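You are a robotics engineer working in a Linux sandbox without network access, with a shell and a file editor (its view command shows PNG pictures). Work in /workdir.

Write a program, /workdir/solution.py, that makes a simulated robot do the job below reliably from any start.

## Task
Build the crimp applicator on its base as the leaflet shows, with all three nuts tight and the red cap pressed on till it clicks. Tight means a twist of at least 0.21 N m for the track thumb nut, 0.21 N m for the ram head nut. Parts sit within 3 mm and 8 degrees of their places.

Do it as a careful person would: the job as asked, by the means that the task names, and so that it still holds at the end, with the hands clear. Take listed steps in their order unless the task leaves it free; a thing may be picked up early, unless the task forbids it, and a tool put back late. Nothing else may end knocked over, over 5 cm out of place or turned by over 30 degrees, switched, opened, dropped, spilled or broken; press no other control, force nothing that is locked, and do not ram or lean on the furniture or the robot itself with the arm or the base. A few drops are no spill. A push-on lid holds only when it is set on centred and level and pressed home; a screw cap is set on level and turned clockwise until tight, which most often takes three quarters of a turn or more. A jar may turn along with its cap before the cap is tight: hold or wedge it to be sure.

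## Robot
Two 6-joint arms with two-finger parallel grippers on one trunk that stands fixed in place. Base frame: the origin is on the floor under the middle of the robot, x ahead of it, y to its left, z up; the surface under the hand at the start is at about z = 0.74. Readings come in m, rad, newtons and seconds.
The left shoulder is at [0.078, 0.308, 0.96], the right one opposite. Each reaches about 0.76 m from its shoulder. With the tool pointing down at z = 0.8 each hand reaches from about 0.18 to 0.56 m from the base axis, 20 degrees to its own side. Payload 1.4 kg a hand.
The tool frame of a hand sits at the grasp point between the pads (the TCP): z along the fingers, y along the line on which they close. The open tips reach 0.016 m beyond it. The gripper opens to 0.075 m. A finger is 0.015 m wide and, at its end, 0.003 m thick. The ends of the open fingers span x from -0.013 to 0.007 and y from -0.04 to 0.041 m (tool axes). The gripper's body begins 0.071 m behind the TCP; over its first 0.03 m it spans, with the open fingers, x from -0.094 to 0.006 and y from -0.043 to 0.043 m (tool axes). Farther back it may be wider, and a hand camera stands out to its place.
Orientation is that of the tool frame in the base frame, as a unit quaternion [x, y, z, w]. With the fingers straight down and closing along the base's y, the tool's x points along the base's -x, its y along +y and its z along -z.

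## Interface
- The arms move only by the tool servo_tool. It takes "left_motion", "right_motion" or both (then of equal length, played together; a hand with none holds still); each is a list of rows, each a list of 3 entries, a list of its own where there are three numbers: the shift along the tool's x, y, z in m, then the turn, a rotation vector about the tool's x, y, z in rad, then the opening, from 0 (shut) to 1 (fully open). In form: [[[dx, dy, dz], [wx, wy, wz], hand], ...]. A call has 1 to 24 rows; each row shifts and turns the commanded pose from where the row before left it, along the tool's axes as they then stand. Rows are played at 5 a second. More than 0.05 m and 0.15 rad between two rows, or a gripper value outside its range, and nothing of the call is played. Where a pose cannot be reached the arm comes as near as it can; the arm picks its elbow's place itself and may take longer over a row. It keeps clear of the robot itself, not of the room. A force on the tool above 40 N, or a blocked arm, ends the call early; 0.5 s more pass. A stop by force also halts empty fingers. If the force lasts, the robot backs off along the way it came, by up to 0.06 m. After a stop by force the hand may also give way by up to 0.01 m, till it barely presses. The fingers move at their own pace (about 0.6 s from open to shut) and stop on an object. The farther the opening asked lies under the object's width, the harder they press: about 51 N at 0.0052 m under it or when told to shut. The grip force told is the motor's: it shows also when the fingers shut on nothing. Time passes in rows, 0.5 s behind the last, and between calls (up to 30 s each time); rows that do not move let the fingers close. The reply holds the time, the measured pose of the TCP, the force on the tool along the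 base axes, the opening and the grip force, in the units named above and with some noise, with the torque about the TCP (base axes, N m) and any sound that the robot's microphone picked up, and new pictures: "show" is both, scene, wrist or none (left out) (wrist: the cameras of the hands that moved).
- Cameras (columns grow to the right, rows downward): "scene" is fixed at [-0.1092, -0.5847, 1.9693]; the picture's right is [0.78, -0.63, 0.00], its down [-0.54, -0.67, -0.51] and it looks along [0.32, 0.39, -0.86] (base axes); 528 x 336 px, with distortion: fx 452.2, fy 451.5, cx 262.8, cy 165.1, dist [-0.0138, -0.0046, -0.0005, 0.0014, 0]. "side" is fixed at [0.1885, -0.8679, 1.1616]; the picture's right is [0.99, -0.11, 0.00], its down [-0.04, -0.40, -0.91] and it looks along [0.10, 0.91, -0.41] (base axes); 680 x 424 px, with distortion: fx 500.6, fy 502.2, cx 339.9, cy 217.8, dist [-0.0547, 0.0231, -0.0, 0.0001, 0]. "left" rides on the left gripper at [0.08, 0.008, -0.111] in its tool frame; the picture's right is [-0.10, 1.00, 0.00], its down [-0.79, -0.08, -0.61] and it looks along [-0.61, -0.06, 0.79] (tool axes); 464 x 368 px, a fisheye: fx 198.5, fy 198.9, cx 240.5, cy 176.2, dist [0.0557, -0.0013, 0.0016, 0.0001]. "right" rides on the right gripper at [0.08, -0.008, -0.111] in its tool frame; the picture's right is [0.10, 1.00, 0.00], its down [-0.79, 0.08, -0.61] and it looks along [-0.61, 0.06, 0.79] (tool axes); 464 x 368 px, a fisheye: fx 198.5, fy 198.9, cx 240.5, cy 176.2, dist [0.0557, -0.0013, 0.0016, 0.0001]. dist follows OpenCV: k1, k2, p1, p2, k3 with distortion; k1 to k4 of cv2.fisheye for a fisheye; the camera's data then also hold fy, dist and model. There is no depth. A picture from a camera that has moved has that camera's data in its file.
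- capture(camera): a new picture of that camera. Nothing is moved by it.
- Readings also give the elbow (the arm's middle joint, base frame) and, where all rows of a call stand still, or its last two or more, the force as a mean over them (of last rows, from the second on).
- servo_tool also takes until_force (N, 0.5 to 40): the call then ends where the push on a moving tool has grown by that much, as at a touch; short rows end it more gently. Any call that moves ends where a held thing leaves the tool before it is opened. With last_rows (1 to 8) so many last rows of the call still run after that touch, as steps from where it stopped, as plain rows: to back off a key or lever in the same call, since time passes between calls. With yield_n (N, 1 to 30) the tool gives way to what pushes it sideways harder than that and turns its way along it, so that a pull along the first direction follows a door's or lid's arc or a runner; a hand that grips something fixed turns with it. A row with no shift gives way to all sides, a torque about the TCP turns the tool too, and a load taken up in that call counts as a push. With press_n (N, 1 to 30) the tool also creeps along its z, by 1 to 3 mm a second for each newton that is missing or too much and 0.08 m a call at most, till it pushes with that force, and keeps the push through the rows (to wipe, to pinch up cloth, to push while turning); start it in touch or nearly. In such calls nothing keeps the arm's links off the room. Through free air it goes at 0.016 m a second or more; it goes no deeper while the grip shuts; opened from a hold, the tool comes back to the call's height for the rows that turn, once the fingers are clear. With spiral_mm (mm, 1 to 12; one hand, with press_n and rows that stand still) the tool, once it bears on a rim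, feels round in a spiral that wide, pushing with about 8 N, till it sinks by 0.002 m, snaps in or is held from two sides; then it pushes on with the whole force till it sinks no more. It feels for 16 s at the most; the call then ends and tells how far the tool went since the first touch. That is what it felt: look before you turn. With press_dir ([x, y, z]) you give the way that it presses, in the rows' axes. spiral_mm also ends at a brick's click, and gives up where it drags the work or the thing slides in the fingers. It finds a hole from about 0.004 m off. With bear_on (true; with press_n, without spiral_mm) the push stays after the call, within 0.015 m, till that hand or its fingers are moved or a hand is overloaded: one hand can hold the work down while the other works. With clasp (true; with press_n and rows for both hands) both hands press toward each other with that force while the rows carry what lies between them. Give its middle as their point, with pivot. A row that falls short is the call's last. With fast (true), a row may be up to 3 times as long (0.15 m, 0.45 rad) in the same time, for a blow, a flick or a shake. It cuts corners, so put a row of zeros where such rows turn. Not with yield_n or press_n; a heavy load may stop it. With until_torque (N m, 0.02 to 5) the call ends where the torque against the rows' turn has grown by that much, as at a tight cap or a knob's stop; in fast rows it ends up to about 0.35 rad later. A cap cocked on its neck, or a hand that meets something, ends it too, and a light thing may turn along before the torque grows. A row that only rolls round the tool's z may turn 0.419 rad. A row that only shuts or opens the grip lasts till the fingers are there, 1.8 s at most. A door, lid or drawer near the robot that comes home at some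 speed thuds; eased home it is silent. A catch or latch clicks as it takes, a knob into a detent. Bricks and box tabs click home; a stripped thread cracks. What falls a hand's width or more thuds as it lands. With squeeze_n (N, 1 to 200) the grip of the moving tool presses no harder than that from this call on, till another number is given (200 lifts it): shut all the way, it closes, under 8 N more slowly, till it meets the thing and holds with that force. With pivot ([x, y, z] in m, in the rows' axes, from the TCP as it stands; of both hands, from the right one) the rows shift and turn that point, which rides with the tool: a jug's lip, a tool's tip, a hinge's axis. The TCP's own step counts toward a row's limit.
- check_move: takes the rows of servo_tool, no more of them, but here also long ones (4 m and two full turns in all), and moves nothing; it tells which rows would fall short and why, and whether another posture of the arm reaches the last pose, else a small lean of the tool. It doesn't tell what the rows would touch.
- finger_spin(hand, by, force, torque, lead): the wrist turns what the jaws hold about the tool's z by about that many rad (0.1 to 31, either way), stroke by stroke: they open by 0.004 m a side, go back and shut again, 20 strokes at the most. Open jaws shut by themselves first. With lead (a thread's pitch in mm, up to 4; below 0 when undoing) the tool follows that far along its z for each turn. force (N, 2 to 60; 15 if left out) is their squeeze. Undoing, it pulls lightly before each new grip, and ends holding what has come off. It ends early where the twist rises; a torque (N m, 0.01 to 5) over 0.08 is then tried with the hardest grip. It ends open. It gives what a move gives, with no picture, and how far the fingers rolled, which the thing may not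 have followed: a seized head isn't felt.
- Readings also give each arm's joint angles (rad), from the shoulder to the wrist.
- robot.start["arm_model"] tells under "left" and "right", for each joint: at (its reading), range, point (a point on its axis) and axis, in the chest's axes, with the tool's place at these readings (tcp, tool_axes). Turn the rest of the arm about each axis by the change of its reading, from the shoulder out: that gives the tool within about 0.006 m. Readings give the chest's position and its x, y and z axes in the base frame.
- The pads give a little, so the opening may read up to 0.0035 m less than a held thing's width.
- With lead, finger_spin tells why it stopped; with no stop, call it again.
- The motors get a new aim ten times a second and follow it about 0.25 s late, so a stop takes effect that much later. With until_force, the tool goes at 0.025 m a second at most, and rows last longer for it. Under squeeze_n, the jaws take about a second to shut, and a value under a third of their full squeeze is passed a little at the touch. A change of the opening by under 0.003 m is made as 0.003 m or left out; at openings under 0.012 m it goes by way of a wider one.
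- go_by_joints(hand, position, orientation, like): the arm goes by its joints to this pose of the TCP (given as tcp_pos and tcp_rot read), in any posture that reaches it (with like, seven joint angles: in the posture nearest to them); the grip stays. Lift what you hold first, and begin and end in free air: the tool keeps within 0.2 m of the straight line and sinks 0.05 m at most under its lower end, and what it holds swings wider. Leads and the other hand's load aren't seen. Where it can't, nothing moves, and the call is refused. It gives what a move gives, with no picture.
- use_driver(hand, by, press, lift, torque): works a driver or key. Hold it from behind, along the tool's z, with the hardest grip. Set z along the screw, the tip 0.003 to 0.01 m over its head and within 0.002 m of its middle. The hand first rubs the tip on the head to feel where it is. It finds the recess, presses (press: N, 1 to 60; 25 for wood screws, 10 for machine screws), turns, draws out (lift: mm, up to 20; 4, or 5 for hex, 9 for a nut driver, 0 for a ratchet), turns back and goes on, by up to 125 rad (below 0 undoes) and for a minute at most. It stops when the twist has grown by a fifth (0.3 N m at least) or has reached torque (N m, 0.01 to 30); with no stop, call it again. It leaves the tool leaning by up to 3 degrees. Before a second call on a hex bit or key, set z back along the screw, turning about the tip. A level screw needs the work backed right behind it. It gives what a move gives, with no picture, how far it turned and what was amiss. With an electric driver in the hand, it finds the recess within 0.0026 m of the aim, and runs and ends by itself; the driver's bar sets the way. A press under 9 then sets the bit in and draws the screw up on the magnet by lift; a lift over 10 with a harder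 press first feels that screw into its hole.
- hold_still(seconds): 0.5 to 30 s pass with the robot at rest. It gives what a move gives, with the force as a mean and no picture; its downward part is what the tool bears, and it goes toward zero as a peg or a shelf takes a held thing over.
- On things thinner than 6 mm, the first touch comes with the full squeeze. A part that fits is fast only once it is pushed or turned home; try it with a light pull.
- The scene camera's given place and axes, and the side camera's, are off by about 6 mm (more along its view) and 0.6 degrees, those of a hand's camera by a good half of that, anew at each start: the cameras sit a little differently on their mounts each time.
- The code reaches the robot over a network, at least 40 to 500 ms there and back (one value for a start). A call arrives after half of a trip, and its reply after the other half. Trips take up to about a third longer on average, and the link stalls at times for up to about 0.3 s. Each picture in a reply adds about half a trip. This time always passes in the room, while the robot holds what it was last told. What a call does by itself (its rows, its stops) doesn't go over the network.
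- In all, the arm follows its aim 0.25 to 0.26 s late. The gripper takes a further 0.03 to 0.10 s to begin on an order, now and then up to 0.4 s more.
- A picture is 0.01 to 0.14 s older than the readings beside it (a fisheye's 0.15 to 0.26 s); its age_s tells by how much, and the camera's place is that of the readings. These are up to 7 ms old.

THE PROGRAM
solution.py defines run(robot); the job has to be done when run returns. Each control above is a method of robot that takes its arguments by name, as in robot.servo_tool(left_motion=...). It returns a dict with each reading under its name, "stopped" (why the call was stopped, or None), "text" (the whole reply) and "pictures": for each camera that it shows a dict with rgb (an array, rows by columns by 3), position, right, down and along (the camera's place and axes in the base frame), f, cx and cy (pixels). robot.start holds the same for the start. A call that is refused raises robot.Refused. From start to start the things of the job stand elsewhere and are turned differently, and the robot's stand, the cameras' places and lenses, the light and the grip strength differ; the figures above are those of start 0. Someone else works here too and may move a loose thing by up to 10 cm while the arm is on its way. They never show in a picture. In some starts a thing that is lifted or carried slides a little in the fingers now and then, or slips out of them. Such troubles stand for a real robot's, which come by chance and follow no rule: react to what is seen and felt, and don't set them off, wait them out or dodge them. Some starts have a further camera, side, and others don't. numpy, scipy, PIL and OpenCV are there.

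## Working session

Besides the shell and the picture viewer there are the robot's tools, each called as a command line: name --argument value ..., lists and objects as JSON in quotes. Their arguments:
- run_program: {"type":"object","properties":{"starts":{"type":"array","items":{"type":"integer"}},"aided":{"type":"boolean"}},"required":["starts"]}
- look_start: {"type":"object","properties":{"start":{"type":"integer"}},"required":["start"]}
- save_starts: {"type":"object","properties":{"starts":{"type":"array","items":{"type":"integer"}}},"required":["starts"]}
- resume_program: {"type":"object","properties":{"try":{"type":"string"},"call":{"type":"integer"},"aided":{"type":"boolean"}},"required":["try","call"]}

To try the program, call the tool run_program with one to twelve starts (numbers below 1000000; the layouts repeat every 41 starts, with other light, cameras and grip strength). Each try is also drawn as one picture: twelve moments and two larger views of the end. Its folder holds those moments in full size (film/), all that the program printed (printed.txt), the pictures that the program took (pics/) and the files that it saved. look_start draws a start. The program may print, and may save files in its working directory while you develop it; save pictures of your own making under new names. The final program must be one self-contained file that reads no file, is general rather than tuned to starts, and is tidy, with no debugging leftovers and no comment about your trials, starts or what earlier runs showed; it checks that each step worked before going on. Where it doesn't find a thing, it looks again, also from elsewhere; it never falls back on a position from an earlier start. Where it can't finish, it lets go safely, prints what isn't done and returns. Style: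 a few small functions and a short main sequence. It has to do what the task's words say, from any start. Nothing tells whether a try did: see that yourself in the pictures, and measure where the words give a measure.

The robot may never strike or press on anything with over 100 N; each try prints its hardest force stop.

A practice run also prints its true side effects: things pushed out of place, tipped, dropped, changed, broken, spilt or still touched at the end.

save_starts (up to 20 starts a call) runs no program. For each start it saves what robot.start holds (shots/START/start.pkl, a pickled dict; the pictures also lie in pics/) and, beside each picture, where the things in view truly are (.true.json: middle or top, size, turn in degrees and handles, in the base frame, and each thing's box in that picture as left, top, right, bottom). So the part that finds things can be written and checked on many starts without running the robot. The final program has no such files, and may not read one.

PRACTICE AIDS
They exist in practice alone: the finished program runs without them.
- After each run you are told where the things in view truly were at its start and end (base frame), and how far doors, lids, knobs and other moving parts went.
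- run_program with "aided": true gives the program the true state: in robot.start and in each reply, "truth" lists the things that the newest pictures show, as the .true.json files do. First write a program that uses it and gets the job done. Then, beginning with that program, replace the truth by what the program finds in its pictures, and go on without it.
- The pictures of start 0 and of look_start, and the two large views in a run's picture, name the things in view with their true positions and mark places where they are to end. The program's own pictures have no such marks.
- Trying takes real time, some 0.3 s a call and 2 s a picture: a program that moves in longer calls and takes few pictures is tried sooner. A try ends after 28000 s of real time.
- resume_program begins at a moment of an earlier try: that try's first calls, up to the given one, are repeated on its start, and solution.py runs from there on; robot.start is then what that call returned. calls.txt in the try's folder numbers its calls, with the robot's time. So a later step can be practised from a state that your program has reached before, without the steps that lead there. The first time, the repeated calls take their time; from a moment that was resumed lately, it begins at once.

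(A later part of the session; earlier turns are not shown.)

View /workdir/v/a.png

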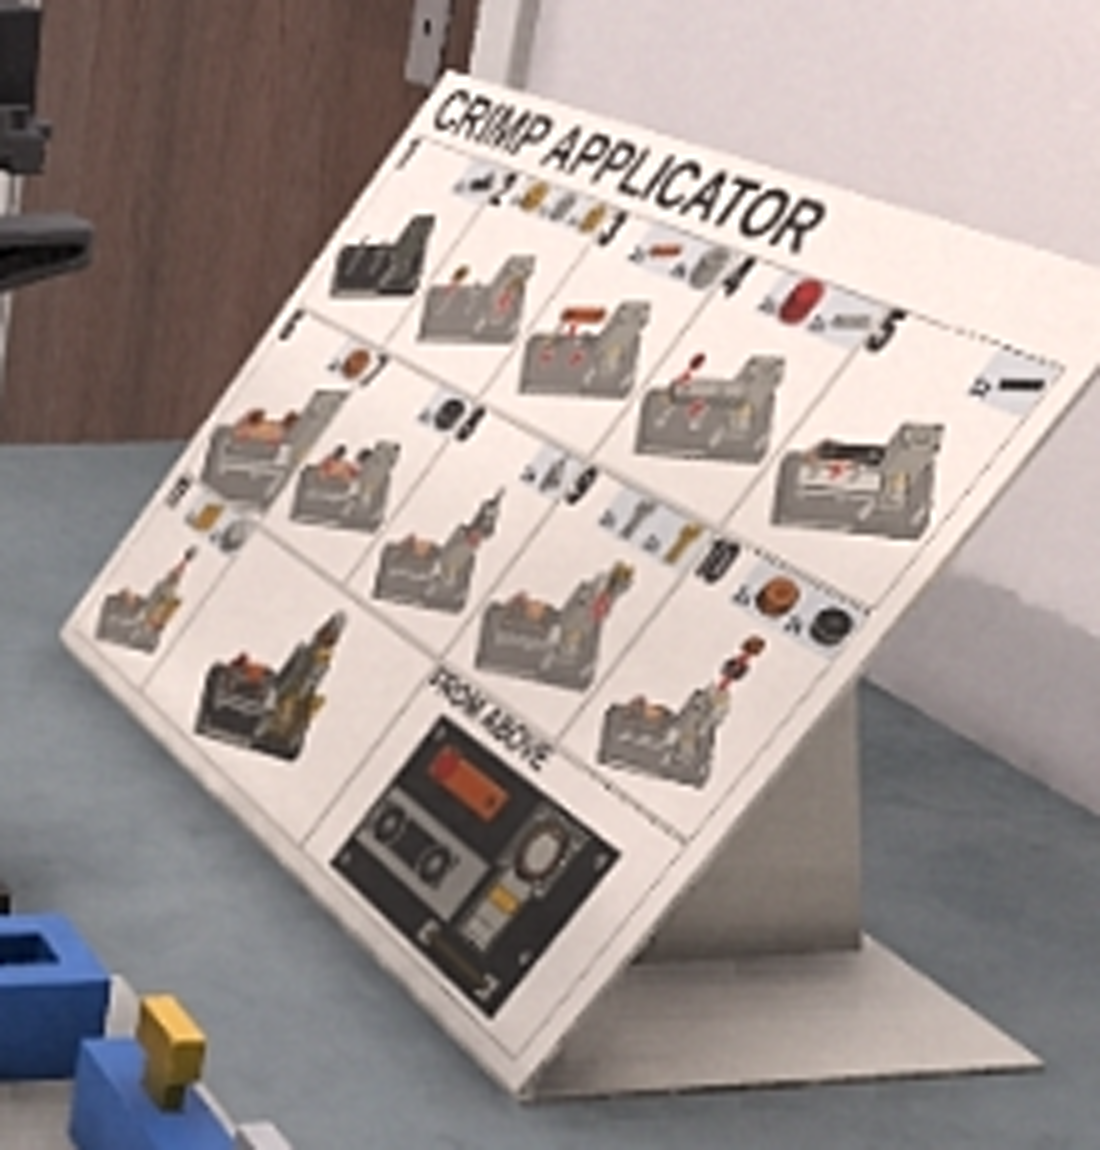

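View /workdir/v/b.png

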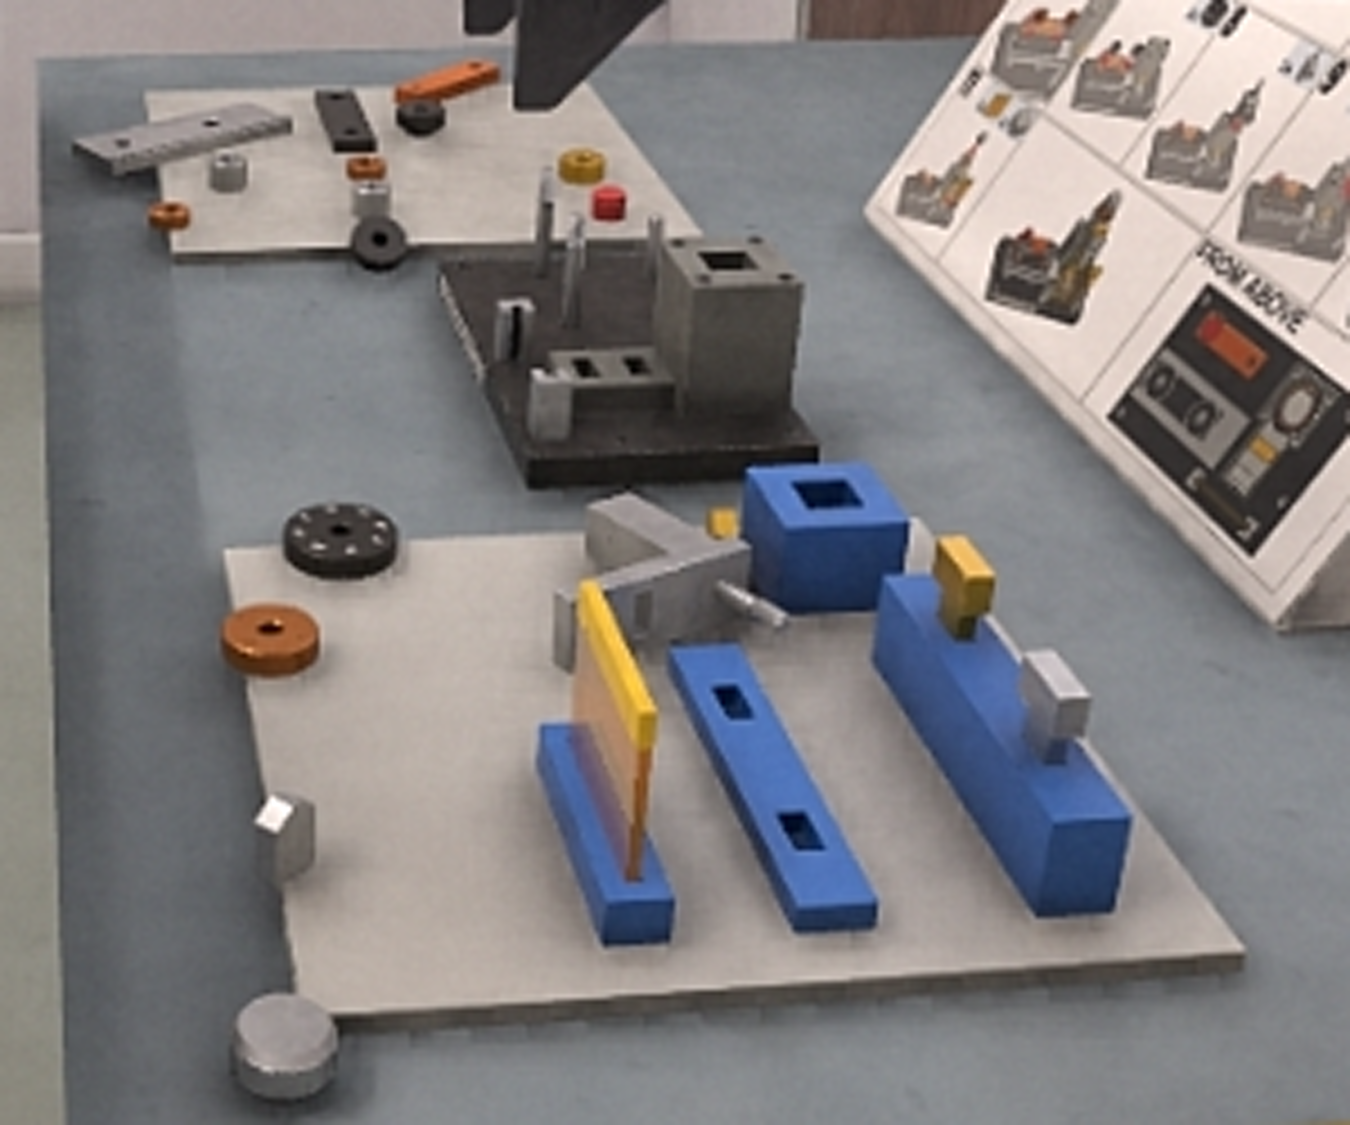

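View /workdir/v/c.png

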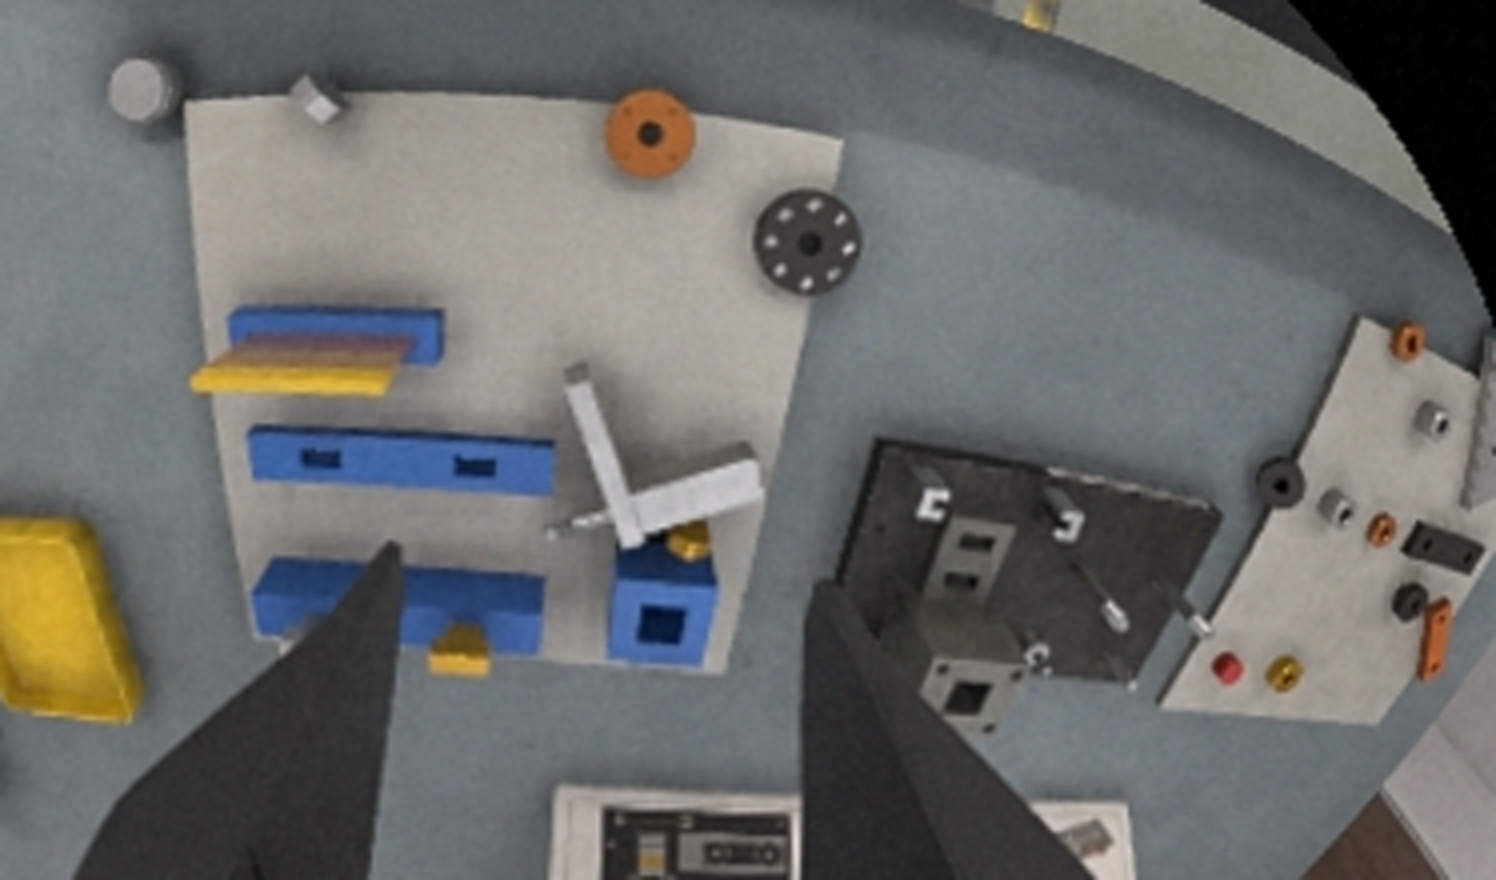

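View /workdir/v/d.png

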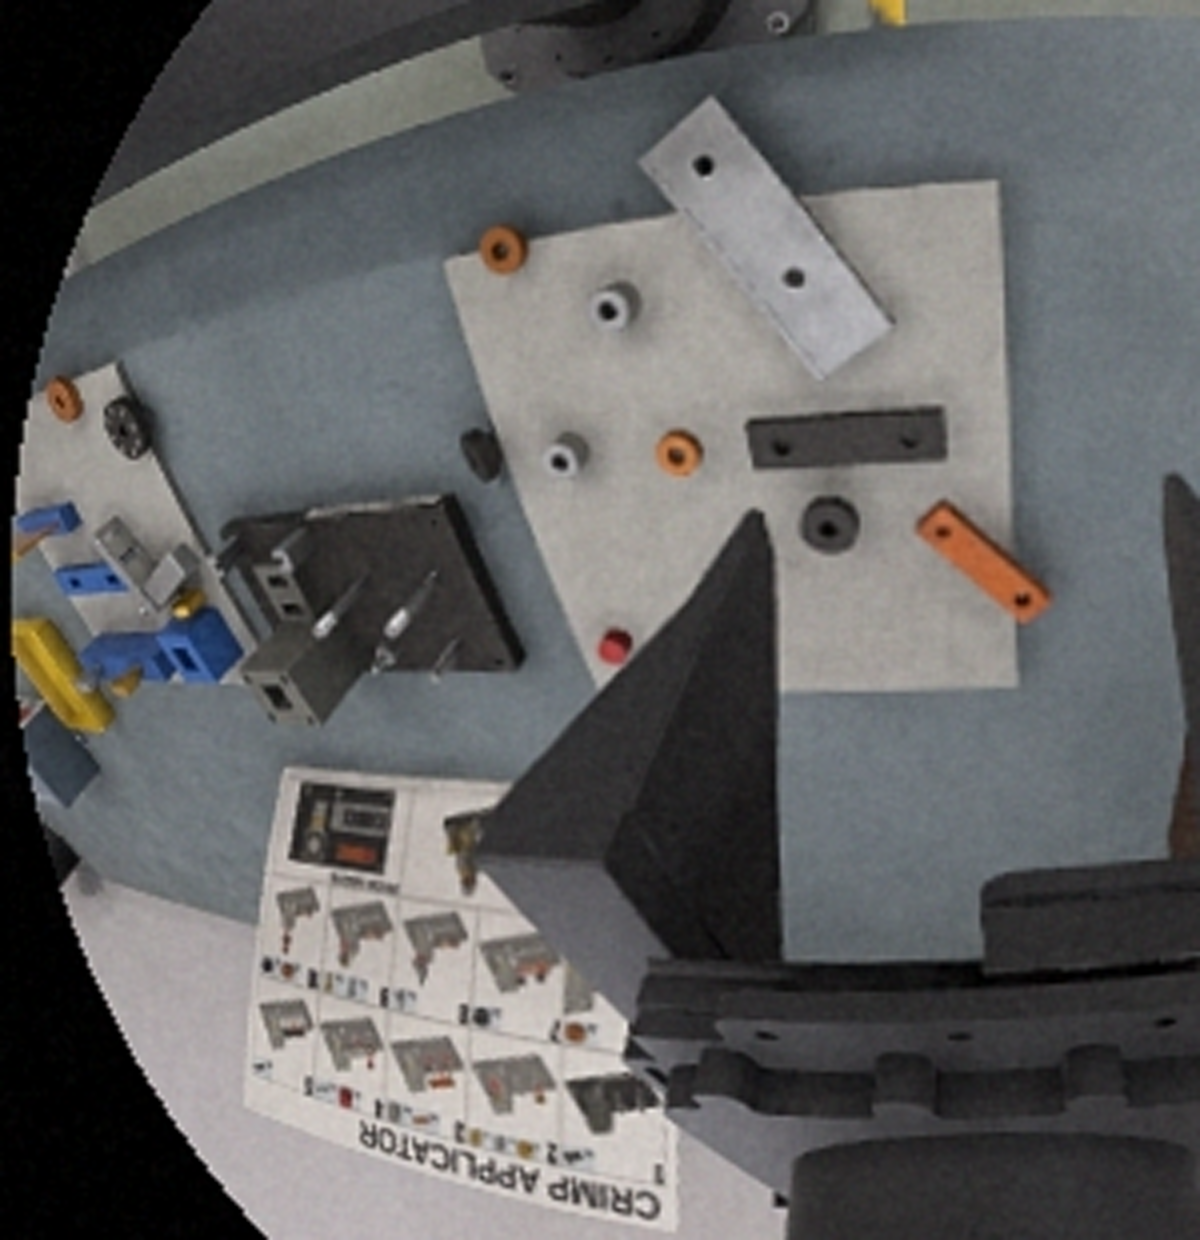

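save_starts --starts '[20,21,22,23,24,25,26,27,28,29,30,31,32,33,34,35,36,37,38,39]'

```text
shots/20: start.pkl, pics/000_scene.true.json, pics/000_right.true.json, pics/000_left.true.json, pics/000_side.true.json
shots/21: start.pkl, pics/000_scene.true.json, pics/000_right.true.json, pics/000_left.true.json, pics/000_side.true.json
shots/22: start.pkl, pics/000_scene.true.json, pics/000_right.true.json, pics/000_left.true.json, pics/000_side.true.json
shots/23: start.pkl, pics/000_scene.true.json, pics/000_right.true.json, pics/000_left.true.json, pics/000_side.true.json
shots/24: start.pkl, pics/000_scene.true.json, pics/000_right.true.json, pics/000_left.true.json, pics/000_side.true.json
shots/25: start.pkl, pics/000_scene.true.json, pics/000_right.true.json, pics/000_left.true.json, pics/000_side.true.json
shots/26: start.pkl, pics/000_scene.true.json, pics/000_right.true.json, pics/000_left.true.json, pics/000_side.true.json
shots/27: start.pkl, pics/000_scene.true.json, pics/000_right.true.json, pics/000_left.true.json, pics/000_side.true.json
shots/28: start.pkl, pics/000_scene.true.json, pics/000_right.true.json, pics/000_left.true.json, pics/000_side.true.json
shots/29: start.pkl, pics/000_scene.true.json, pics/000_right.true.json, pics/000_left.true.json, pics/000_side.true.json
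shots/30: start.pkl, pics/000_scene.true.json, pics/000_right.true.json, pics/000_left.true.json, pics/000_side.true.json
shots/31: start.pkl, pics/000_scene.true.json, pics/000_right.true.json, pics/000_left.true.json, pics/000_side.true.json
shots/32: start.pkl, pics/000_scene.true.json, pics/000_right.true.json, pics/000_left.true.json, pics/000_side.true.json
shots/33: start.pkl, pics/000_scene.true.json, pics/000_right.true.json, pics/000_left.true.json, pics/000_side.true.json
shots/34: start.pkl, pics/000_scene.true.json, pics/000_right.true.json, pics/000_left.true.json, pics/000_side.true.json
shots/35: start.pkl, pics/000_scene.true.json, pics/000_right.true.json, pics/000_left.true.json, pics/000_side.true.json
shots/36: start.pkl, pics/000_scene.true.json, pics/000_right.true.json, pics/000_left.true.json, pics/000_side.true.json
shots/37: start.pkl, pics/000_scene.true.json, pics/000_right.true.json, pics/000_left.true.json, pics/000_side.true.json
shots/38: start.pkl, pics/000_scene.true.json, pics/000_right.true.json, pics/000_left.true.json, pics/000_side.true.json
shots/39: start.pkl, pics/000_scene.true.json, pics/000_right.true.json, pics/000_left.true.json, pics/000_side.true.json
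```

save_starts --starts '[40,41,42,43,44,45]'

```text
shots/40: start.pkl, pics/000_scene.true.json, pics/000_right.true.json, pics/000_left.true.json, pics/000_side.true.json
shots/41: start.pkl, pics/000_scene.true.json, pics/000_right.true.json, pics/000_left.true.json, pics/000_side.true.json
shots/42: start.pkl, pics/000_scene.true.json, pics/000_right.true.json, pics/000_left.true.json, pics/000_side.true.json
shots/43: start.pkl, pics/000_scene.true.json, pics/000_right.true.json, pics/000_left.true.json, pics/000_side.true.json
shots/44: start.pkl, pics/000_scene.true.json, pics/000_right.true.json, pics/000_left.true.json, pics/000_side.true.json
shots/45: start.pkl, pics/000_scene.true.json, pics/000_right.true.json, pics/000_left.true.json, pics/000_side.true.json
```

```bash
cd /workdir; python3 - <<'E'
import json,glob,cv2,numpy as np,pickle
for s in range(46):
    d=json.load(open(f'shots/{s}/pics/000_scene.true.json'))['things']
    st=pickle.load(open(f'shots/{s}/start.pkl','rb'))
    b=d[0]['centre']
    print(s,b[:2],d[0]['yaw'],'L',np.round(st['left_tcp_pos'],2),'R',np.round(st['right_tcp_pos'],2),[ (t['name'],t['tilt'],t['foot_top_z']) for t in d if t['tilt']>3])
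ims=[]
for s in range(1,13):
    im=cv2.imread(f'shots/{s}/pics/000_side.png'); print(im.shape, end=' ')
    ims.append(cv2.resize(im,(680,424)))
cv2.imwrite('v/a.png',np.vstack([np.hstack(ims[i*3:i*3+3]) for i in range(4)]))
E
```

```text
0 [0.435, 0.02] -90.0 L [0.28 0.42 0.97] R [ 0.33 -0.22  0.97] [('applicator ram', 86, [0.744, 0.779])]
1 [0.485, 0.07] -90.0 L [0.27 0.45 1.02] R [ 0.3  -0.15  0.97] [('track spacer', 28, [0.739, 0.765]), ('applicator ram', 86, [0.736, 0.781])]
2 [0.535, -0.03] -90.0 L [0.3  0.41 0.97] R [ 0.33 -0.21  0.97] [('track spacer', 90, [0.737, 0.762]), ('track spacer', 27, [0.738, 0.765]), ('applicator ram', 45, [0.707, 0.833]), ('insulation dial', 19, [0.738, 0.762])]
3 [0.485, -0.03] -90.0 L [0.3  0.41 0.97] R [ 0.32 -0.23  0.97] [('track spacer', 32, [0.738, 0.766])]
4 [0.432, 0.125] -91.0 L [0.35 0.26 0.97] R [ 0.26 -0.07  0.97] [('drag washer', 35, [0.738, 0.76]), ('wire anvil', 90, [0.74, 0.758])]
5 [0.485, 0.02] -90.0 L [0.32 0.1  0.97] R [ 0.29 -0.16  1.01] [('track spacer', 31, [0.74, 0.764]), ('drag washer', 39, [0.738, 0.762])]
6 [0.485, 0.12] -90.0 L [0.29 0.16 0.97] R [ 0.31 -0.13  0.97] [('track spacer', 90, [0.736, 0.763]), ('wire dial', 23, [0.737, 0.768])]
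7 [0.535, -0.03] -90.0 L [0.3  0.41 0.97] R [ 0.32 -0.23  0.97] [('drag washer', 34, [0.738, 0.761]), ('feed lever', 11, [0.74, 0.763]), ('wire anvil', 90, [0.74, 0.758]), ('insulation dial', 18, [0.74, 0.76])]
8 [0.485, -0.03] -90.0 L [0.29 0.41 0.97] R [ 0.29 -0.26  1.02] [('feed lever', 11, [0.74, 0.762]), ('applicator ram', 86, [0.744, 0.779]), ('wire dial', 23, [0.737, 0.768])]
9 [0.585, -0.03] -90.0 L [0.29 0.42 1.  ] R [ 0.29 -0.17  1.01] [('drag washer', 31, [0.738, 0.759]), ('feed lever', 29, [0.74, 0.758]), ('insulation dial', 26, [0.737, 0.766])]
10 [0.585, 0.07] -90.0 L [0.27 0.45 0.97] R [ 0.34 -0.19  0.97] [('track spacer', 90, [0.737, 0.762]), ('drag washer', 41, [0.739, 0.762])]
11 [0.425, 0.031] -92.0 L [0.27 0.05 0.97] R [ 0.29 -0.16  0.97] [('track spacer', 30, [0.74, 0.764]), ('applicator ram', 92, [0.747, 0.784])]
12 [0.485, 0.02] -90.0 L [0.26 0.08 1.02] R [ 0.29 -0.16  0.97] [('feed lever', 12, [0.74, 0.764])]
13 [0.485, 0.12] -90.0 L [0.31 0.13 1.  ] R [ 0.26 -0.07  0.97] [('drag washer', 29, [0.739, 0.759]), ('applicator ram', 86, [0.744, 0.779])]
14 [0.485, 0.02] -90.0 L [0.28 0.43 0.96] R [ 0.33 -0.22  0.97] [('wire dial', 19, [0.737, 0.765])]
15 [0.585, 0.02] -90.0 L [0.28 0.43 0.97] R [ 0.35 -0.24  1.  ] [('insulation anvil', 90, [0.74, 0.758])]
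16 [0.485, -0.08] -90.0 L [0.31 0.35 0.97] R [ 0.27 -0.4   0.97] [('drag washer', 37, [0.74, 0.759]), ('applicator ram', 85, [0.735, 0.79])]
17 [0.485, -0.08] -90.0 L [0.27 0.02 0.97] R [ 0.27 -0.29  0.97] [('drag washer', 24, [0.739, 0.757]), ('applicator ram', 78, [0.728, 0.786])]
18 [0.535, -0.03] -90.0 L [0.3  0.41 0.97] R [ 0.32 -0.23  1.  ] [('track spacer', 90, [0.736, 0.763]), ('insulation anvil', 90, [0.74, 0.758])]
19 [0.485, -0.03] -90.0 L [0.3  0.4  0.97] R [ 0.31 -0.25  0.97] [('applicator ram', 78, [0.736, 0.784]), ('wire dial', 19, [0.739, 0.764])]
20 [0.485, -0.03] -90.0 L [0.29 0.41 0.97] R [ 0.28 -0.18  1.03] [('track spacer', 31, [0.738, 0.766]), ('feed lever', 27, [0.74, 0.758]), ('applicator ram', 86, [0.744, 0.779]), ('wire dial', 19, [0.739, 0.765])]
21 [0.535, -0.03] -90.0 L [0.3  0.41 0.97] R [ 0.3  -0.26  0.99] [('drag washer', 41, [0.74, 0.76])]
22 [0.485, -0.08] -90.0 L [0.31 0.37 0.97] R [ 0.28 -0.28  1.01] [('drag washer', 34, [0.738, 0.761]), ('applicator ram', 86, [0.744, 0.779])]
23 [0.485, 0.07] -90.0 L [0.31 0.12 0.97] R [ 0.3  -0.15  0.97] [('applicator ram', 86, [0.744, 0.779]), ('insulation anvil', 90, [0.74, 0.748]), ('wire dial', 15, [0.739, 0.762])]
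24 [0.485, -0.08] -90.0 L [0.31 0.38 0.97] R [ 0.32 -0.38  1.  ] [('track spacer', 32, [0.739, 0.765]), ('drag washer', 26, [0.738, 0.758])]
25 [0.535, -0.08] -90.0 L [0.31 0.38 0.97] R [ 0.3  -0.25  1.03] [('drag washer', 34, [0.738, 0.76]), ('insulation dial', 18, [0.738, 0.762])]
26 [0.485, -0.03] -90.0 L [0.3  0.4  0.97] R [ 0.29 -0.27  0.97] [('applicator ram', 90, [0.744, 0.777]), ('wire dial', 20, [0.738, 0.765])]
27 [0.429, -0.018] -90.0 L [0.27 0.06 0.97] R [ 0.32 -0.23  0.97] [('track spacer', 33, [0.739, 0.765]), ('track spacer', 31, [0.74, 0.764]), ('applicator ram', 45, [0.707, 0.833]), ('wire anvil', 90, [0.74, 0.748])]
28 [0.485, -0.08] -90.0 L [0.27 0.04 1.  ] R [ 0.31 -0.24  1.02] [('track spacer', 90, [0.736, 0.763]), ('applicator ram', 86, [0.744, 0.779])]
29 [0.424, -0.056] -87.0 L [0.31 0.38 0.97] R [ 0.29 -0.27  0.97] [('drag washer', 27, [0.739, 0.758]), ('applicator ram', 86, [0.744, 0.779])]
30 [0.585, -0.03] -90.0 L [0.29 0.43 1.01] R [ 0.3  -0.15  0.97] [('track spacer', 32, [0.738, 0.766]), ('track spacer', 90, [0.74, 0.759]), ('feed lever', 32, [0.74, 0.759])]
31 [0.485, 0.02] -90.0 L [0.31 0.13 1.  ] R [ 0.25 -0.48  1.  ] [('feed track', 11, [0.74, 0.761])]
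32 [0.535, 0.02] -90.0 L [0.28 0.44 0.97] R [ 0.3  -0.14  1.  ] [('insulation dial', 20, [0.738, 0.763])]
33 [0.535, 0.02] -90.0 L [0.27 0.45 1.02] R [ 0.34 -0.19  0.97] [('track spacer', 32, [0.738, 0.765]), ('track spacer', 90, [0.74, 0.759]), ('drag washer', 29, [0.738, 0.759]), ('feed track', 8, [0.74, 0.764]), ('applicator ram', 86, [0.744, 0.779]), ('wire dial', 20, [0.737, 0.766])]
34 [0.585, 0.07] -90.0 L [0.27 0.45 1.01] R [ 0.26 -0.47  1.02] []
35 [0.435, 0.02] -90.0 L [0.27 0.06 1.  ] R [ 0.29 -0.17  1.01] [('track spacer', 90, [0.736, 0.763]), ('applicator ram', 90, [0.74, 0.773]), ('insulation dial', 29, [0.74, 0.765])]
36 [0.475, -0.015] -92.0 L [0.3  0.41 0.97] R [ 0.31 -0.24  1.01] [('feed lever', 10, [0.74, 0.764]), ('wire anvil', 90, [0.74, 0.758])]
37 [0.485, 0.02] -90.0 L [0.27 0.05 1.01] R [ 0.31 -0.24  0.97] [('track spacer', 32, [0.739, 0.765]), ('feed track', 16, [0.74, 0.762]), ('wire dial', 17, [0.739, 0.763])]
38 [0.477, -0.054] -87.0 L [0.31 0.38 0.97] R [ 0.29 -0.27  1.01] [('drag washer', 38, [0.737, 0.762])]
39 [0.485, 0.07] -90.0 L [0.27 0.46 0.97] R [ 0.31 -0.13  0.98] [('feed lever', 10, [0.74, 0.764]), ('applicator ram', 86, [0.744, 0.779]), ('wire anvil', 90, [0.74, 0.748]), ('insulation dial', 18, [0.739, 0.76])]
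40 [0.579, -0.015] -91.0 L [0.3  0.41 0.97] R [ 0.3  -0.25  1.01] []
41 [0.435, 0.02] -90.0 L [0.32 0.1  0.97] R [ 0.28 -0.19  1.02] [('applicator ram', 86, [0.744, 0.779])]
42 [0.485, 0.07] -90.0 L [0.27 0.45 1.  ] R [ 0.3  -0.16  0.97] [('track spacer', 28, [0.739, 0.765]), ('applicator ram', 86, [0.736, 0.781])]
43 [0.535, -0.03] -90.0 L [0.27 0.06 1.  ] R [ 0.29 -0.27  1.02] [('track spacer', 90, [0.737, 0.762]), ('track spacer', 27, [0.738, 0.765]), ('applicator ram', 45, [0.707, 0.833]), ('insulation dial', 19, [0.738, 0.762])]
44 [0.485, -0.03] -90.0 L [0.3  0.41 0.97] R [ 0.31 -0.25  1.03] [('track spacer', 32, [0.738, 0.766])]
45 [0.432, 0.125] -91.0 L [0.32 0.23 0.97] R [ 0.26 -0.09  1.02] [('drag washer', 35, [0.738, 0.76]), ('wire anvil', 90, [0.74, 0.758])]
(424, 680, 3) (424, 680, 3) (424, 680, 3) (424, 680, 3) (424, 680, 3) (424, 680, 3) (424, 680, 3) (424, 680, 3) (424, 680, 3) (424, 680, 3) (424, 680, 3) (424, 680, 3) 
```

View /workdir/v/a.png

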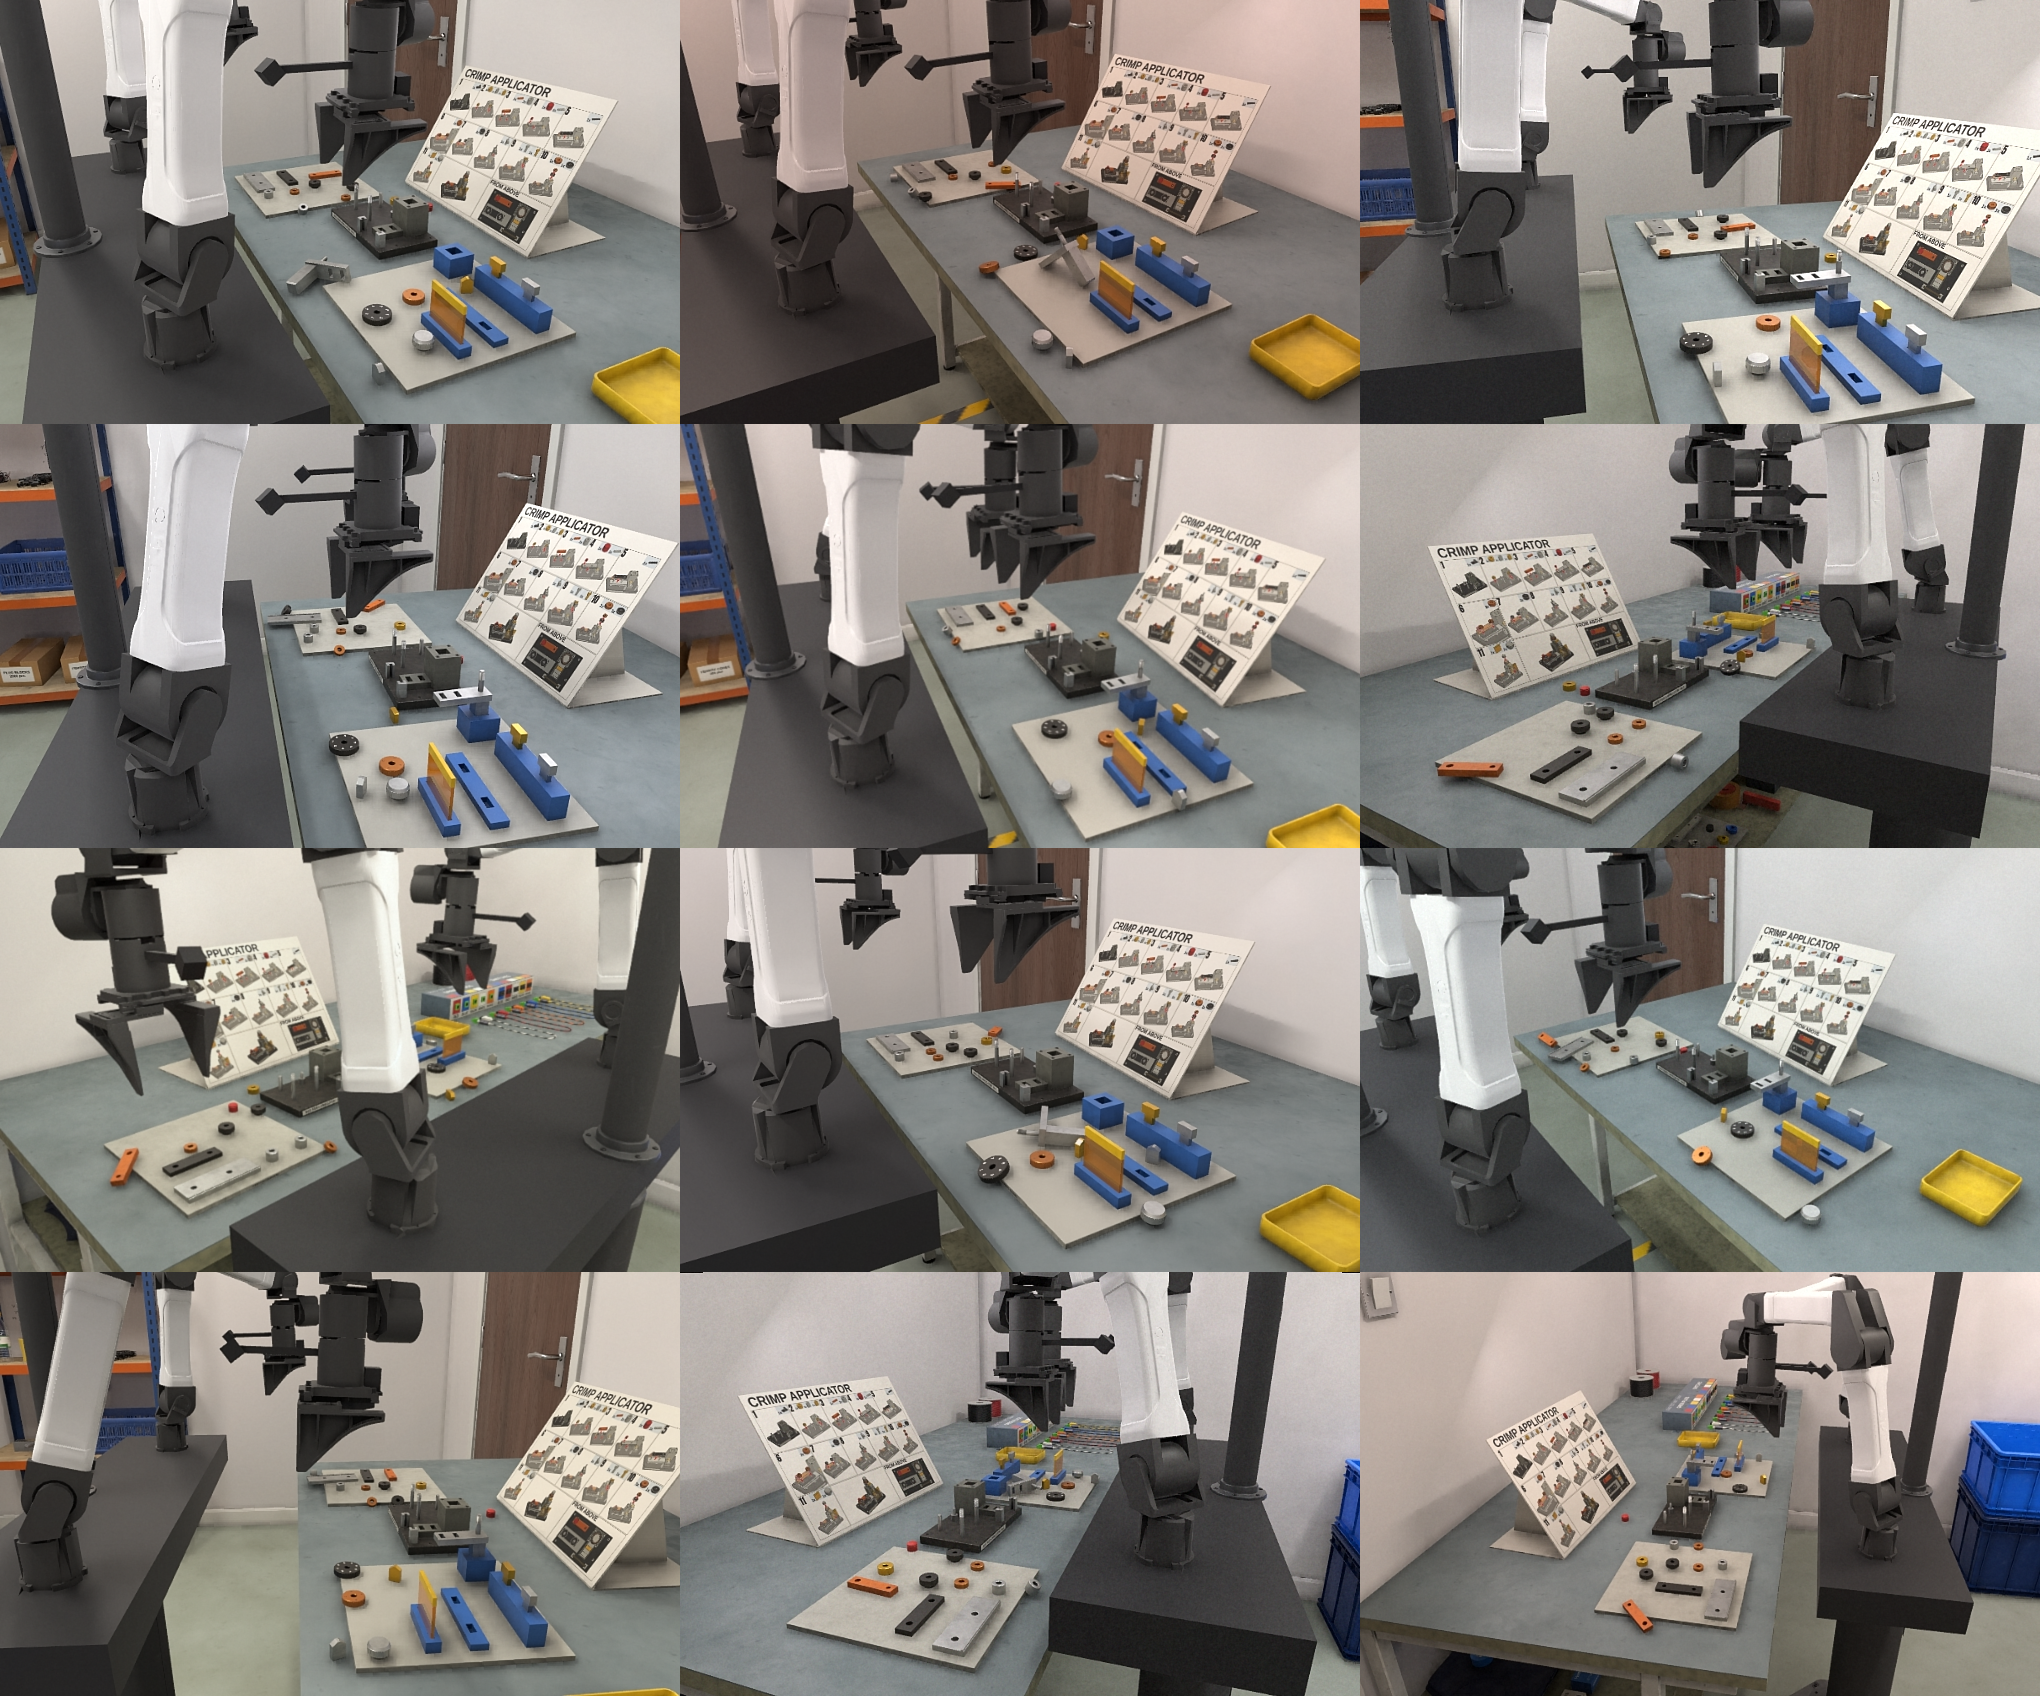

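```bash
cd /workdir; mkdir -p dev; cat > dev/lib0.py <<'E'
import numpy as np, pickle, os, time
from scipy.spatial.transform import Rotation as Rot
DOWN=np.array([[-1.,0,0],[0,1,0],[0,0,-1]])
def rz(d): return Rot.from_euler('z',d,degrees=True).as_matrix()
def ry(d): return Rot.from_euler('y',d,degrees=True).as_matrix()
def rx(d): return Rot.from_euler('x',d,degrees=True).as_matrix()
class Arm:
    def __init__(s,robot,side):
        s.robot,s.side=robot,side; s.read(robot.start); s.cp,s.cR=s.p.copy(),s.R.copy(); s.g=min(1,s.w/0.075); s.log=[]
    def read(s,r):
        s.r=r; s.p=np.array(r[s.side+'_tcp_pos'],float); s.R=Rot.from_quat(r[s.side+'_tcp_rot']).as_matrix(); s.w=r[s.side+'_width']
        s.F=np.array(r[s.side+'_wrist_force']); s.q=np.array(r[s.side+'_joint angles'])
    def rows(s,p,R,g,step=0.04,rstep=0.14,tail=0):
        d=p-s.cp; w=Rot.from_matrix(s.cR.T@R).as_rotvec()
        n=max(1,int(np.ceil(max(np.linalg.norm(d)/step,np.linalg.norm(w)/rstep))))
        out=[];Rc=s.cR
        for i in range(n):
            out.append([(Rc.T@d/n).tolist(),(w/n).tolist(),g]); Rc=Rc@Rot.from_rotvec(w/n).as_matrix()
        return out+[[[0,0,0],[0,0,0],g]]*tail
    def move(s,p=None,R=None,g=None,step=0.04,rstep=0.14,tail=0,**kw):
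        p=s.cp if p is None else np.array(p,float); R=s.cR if R is None else R; g=s.g if g is None else g
        rows=s.rows(p,R,g,step,rstep,tail)
        for i in range(0,len(rows),24):
            r=s.robot.servo_tool(**{s.side+'_motion':rows[i:i+24]},**kw); s.read(r)
            if r['stopped']: print('STOP',r['stopped']); break
        s.cp,s.cR,s.g=p.copy(),R.copy(),g
        print(s.side,'cmd',np.round(p,4),'err mm',np.round((s.p-p)*1e3,1),'rot',np.round(np.degrees(Rot.from_matrix(s.R@R.T).as_rotvec()),2),'F',s.F,'w',s.w,'t',r['time_s'])
        return r
    def pic(s,name,cam=None):
        r=s.robot.capture(camera=cam or s.side); s.read(r); s.log.append((name,r)); return r
E
cat > solution.py <<'E'
import sys,os
sys.path.insert(0,'/workdir/dev')
from lib0 import *
def run(robot):
    print(os.getcwd(), os.getuid(), os.cpu_count())
    t=time.time()
    R=Arm(robot,'right'); L=Arm(robot,'left')
    r=R.move([0.35,-0.1,0.95],DOWN); print(r['text']); print(r.keys())
    for i in range(3): R.move()
    for i in range(3): R.move(R.cp+[0,0,0.0])
    for y in (-0.06,0.02,0.1):
        for x,z in ((0.535,0.81),(0.575,0.88)):
            R.move([x,y,z+0.02],ry(-60)@DOWN,tail=2); R.pic('leaf')
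    R.move([0.45,0.0,0.95],DOWN)
    for y in (-0.05,0.02,0.09):
        R.move([0.48,y,0.87],DOWN,tail=2); R.pic('base')
    R.move([0.45,-0.1,0.95],DOWN)
    pickle.dump(R.log,open('log.pkl','wb'))
    print(time.time()-t)
E
```

```text
(no output)
```

run_program --starts '[0]' --aided true

```text
start 0: the program crashed; ended at 9 s after 9 calls; force stops 0; side effects: none; picture: runs/004_start0/film.png
truly, at the start (base frame, m): applicator base middle [0.435, 0.02, 0.778], turned -90.0 degrees; track spacer middle [0.285, 0.26, 0.756], turned -90.0 degrees; drag washer middle [0.361, 0.272, 0.752], turned 148.0 degrees; track spacer middle [0.355, 0.213, 0.756], turned -45.0 degrees; drag washer middle [0.251, 0.209, 0.752], turned 81.0 degrees; feed track middle [0.266, 0.334, 0.753], turned 31.0 degrees; strip guide middle [0.36, 0.355, 0.752], turned -90.0 degrees; pivot bush middle [0.477, 0.26, 0.754], turned -90.0 degrees; feed lever middle [0.431, 0.416, 0.753], turned -139.0 degrees; applicator ram middle [0.387, -0.196, 0.761], turned -66.0 degrees; wire anvil middle [0.429, -0.166, 0.761], turned -96.0 degrees; wire crimper middle [0.477, -0.265, 0.779], turned -90.0 degrees; insulation anvil middle [0.252, -0.327, 0.761], turned -137.0 degrees; insulation crimper middle [0.477, -0.335, 0.779], turned -90.0 degrees; wire dial middle [0.293, -0.138, 0.753], turned -130.0 degrees; insulation dial middle [0.26, -0.205, 0.753], turned 51.0 degrees
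truly, at the end (base frame, m): applicator base middle [0.435, 0.02, 0.778], turned -90.0 degrees; track spacer middle [0.285, 0.26, 0.756], turned -90.0 degrees; drag washer middle [0.361, 0.272, 0.752], turned 148.0 degrees; track spacer middle [0.355, 0.213, 0.756], turned -45.0 degrees; drag washer middle [0.251, 0.209, 0.752], turned 81.0 degrees; feed track middle [0.266, 0.334, 0.753], turned 31.0 degrees; strip guide middle [0.36, 0.355, 0.752], turned -90.0 degrees; pivot bush middle [0.477, 0.26, 0.754], turned -90.0 degrees; feed lever middle [0.431, 0.416, 0.753], turned -139.0 degrees; applicator ram middle [0.387, -0.196, 0.761], turned -66.0 degrees; wire anvil middle [0.429, -0.166, 0.761], turned -96.0 degrees; wire crimper middle [0.477, -0.265, 0.779], turned -90.0 degrees; insulation anvil middle [0.252, -0.327, 0.761], turned -137.0 degrees; insulation crimper middle [0.477, -0.335, 0.779], turned -90.0 degrees; wire dial middle [0.293, -0.138, 0.753], turned -130.0 degrees; insulation dial middle [0.26, -0.205, 0.753], turned 51.0 degrees
99, 0.9522]
right_tcp_rot: [-0.002, 1.0, 0.006, 0.002]
right_wrist_force: [-1.7, -2.1, -0.6]
right_ft_torque: [0.05, -0.03, 0.0]
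right_width: 0.075
right_grasp_force: 0.0
right_joint angles: [0.539, 0.442, 0.0, 1.393, 1.299, 1.562, 0.536]
right_elbow: [0.174, -0.2321, 1.1989]
right joints allow a turn about the tool's z of: [1.396, -2.618]
chest position: [-0.0, 0.0001, 0.96]
chest axes: [[1.0, 0.0, 0.0], [0.0, 1.0, 0.0], [0.0, 0.0, 1.0]]
dict_keys(['stopped', 'text', 'time_s', 'left_tcp_pos', 'left_tcp_rot', 'left_wrist_force', 'left_ft_torque', 'left_width', 'left_grasp_force', 'left_joint angles', 'left_elbow', 'right_tcp_pos', 'right_tcp_rot', 'right_wrist_force', 'right_ft_torque', 'right_width', 'right_grasp_force', 'right_joint angles', 'right_elbow', "right joints allow a turn about the tool's z of", 'chest position', 'chest axes', 'truth', 'pictures'])
right cmd [ 0.35 -0.1   0.95] err mm [-2.6  0.5  2.3] rot [ 0.69 -0.23  0.23] F [-1.5 -1.  -0.6] w 0.075 t 2.1
right cmd [ 0.35 -0.1   0.95] err mm [-2.6  0.5  2.3] rot [ 0.69 -0.23  0.23] F [-0.9 -0.8 -1.1] w 0.075 t 3.0
right cmd [ 0.35 -0.1   0.95] err mm [-2.5  0.6  2.3] rot [ 0.69 -0.23  0.23] F [-1.2 -1.6 -0.3] w 0.075 t 3.9
right cmd [ 0.35 -0.1   0.95] err mm [-2.5  0.6  2.3] rot [ 0.69 -0.23  0.23] F [-0.4 -1.  -0.8] w 0.075 t 4.7
right cmd [ 0.35 -0.1   0.95] err mm [-2.5  0.6  2.3] rot [ 0.69 -0.23  0.23] F [-1.4 -1.5 -1.3] w 0.075 t 5.6
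right cmd [ 0.35 -0.1   0.95] err mm [-2.5  0.6  2.3] rot [ 0.69 -0.23  0.23] F [-1.3 -0.7 -0.3] w 0.075 t 6.5
right cmd [ 0.535 -0.06   0.83 ] err mm [ 0.  -0.6  6.2] rot [ 0.82 -0.26 -0.05] F [0.2 0.1 0.7] w 0.075 t 9.2
Traceback (most recent call last):
  File "solution.py", line 13, in run
    R.move([x,y,z+0.02],ry(-60)@DOWN,tail=2); R.pic('leaf')
                                              ~~~~~^^^^^^^^
  File "/workdir/dev/lib0.py", line 30, in pic
    r=s.robot.capture(camera=cam or s.side); s.read(r); s.log.append((name,r)); return r
                                             ~~~~~~^^^
  File "/workdir/dev/lib0.py", line 11, in read
    s.r=r; s.p=np.array(r[s.side+'_tcp_pos'],float); s.R=Rot.from_quat(r[s.side+'_tcp_rot']).as_matrix(); s.w=r[s.side+'_width']
                        ~^^^^^^^^^^^^^^^^^^^
KeyError: 'right_tcp_pos'
```

```bash
cd /workdir; ls -R runs/004_start0 | head -40; head -20 runs/004_start0/printed.txt; cat runs/004_start0/calls.txt | cut -c1-200
sed -i 's/r=s.robot.capture(camera=cam or s.side); s.read(r); s.log.append((name,r)); return r/r=s.robot.capture(camera=cam or s.side); s.log.append((name,r,s.r)); return r/' dev/lib0.py
sed -i 's/for i in range(3): R.move()$/print(R.pic("x"))/; /R.cp+\[0,0,0.0\]/d; s/; print(r\[.text.\]); print(r.keys())//' solution.py; sed -i 's/print(R.pic("x"))/r=R.pic("x"); print(r.keys(), r["text"])/' solution.py
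```

```text
runs/004_start0:
calls.txt
film
film.png
pics
printed.txt
solution.py

runs/004_start0/film:
00_0s.png
01_0s.png
02_0s.png
03_6s.png
04_6s.png
05_6s.png
06_6s.png
07_6s.png
08_6s.png
09_9s.png
10_9s.png
11_9s.png

runs/004_start0/pics:
000_left.json
000_left.png
000_right.json
000_right.png
000_scene.json
000_scene.png
000_side.json
000_side.png
010_right.json
010_right.png
/workdir/runs/004_start0 1000 2
right cmd [ 0.35 -0.1   0.95] err mm [-2.7  0.1  2.2] rot [ 0.69 -0.23  0.23] F [-1.7 -2.1 -0.6] w 0.075 t 1.2
time_s: 1.2
left_tcp_pos: [0.2847, 0.4247, 0.9691]
left_tcp_rot: [0.0, 1.0, 0.004, -0.004]
left_wrist_force: [0.1, 0.0, 0.3]
left_ft_torque: [0.0, 0.0, -0.02]
left_width: 0.075
left_grasp_force: 0.1
left_joint angles: [-0.428, 0.096, 0.0, 1.768, 1.281, 1.583, -0.428]
left_elbow: [0.1009, 0.319, 1.2232]
right_tcp_pos: [0.3473, -0.0999, 0.9522]
right_tcp_rot: [-0.002, 1.0, 0.006, 0.002]
right_wrist_force: [-1.7, -2.1, -0.6]
right_ft_torque: [0.05, -0.03, 0.0]
right_width: 0.075
right_grasp_force: 0.0
right_joint angles: [0.539, 0.442, 0.0, 1.393, 1.299, 1.562, 0.536]
right_elbow: [0.174, -0.2321, 1.1989]
right joints allow a turn about the tool's z of: [1.396, -2.618]
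1 1.2 s servo_tool
2 2.1 s servo_tool
3 3.0 s servo_tool
4 3.9 s servo_tool
5 4.7 s servo_tool
6 5.6 s servo_tool
7 6.5 s servo_tool
8 9.2 s servo_tool
9 9.3 s capture
```

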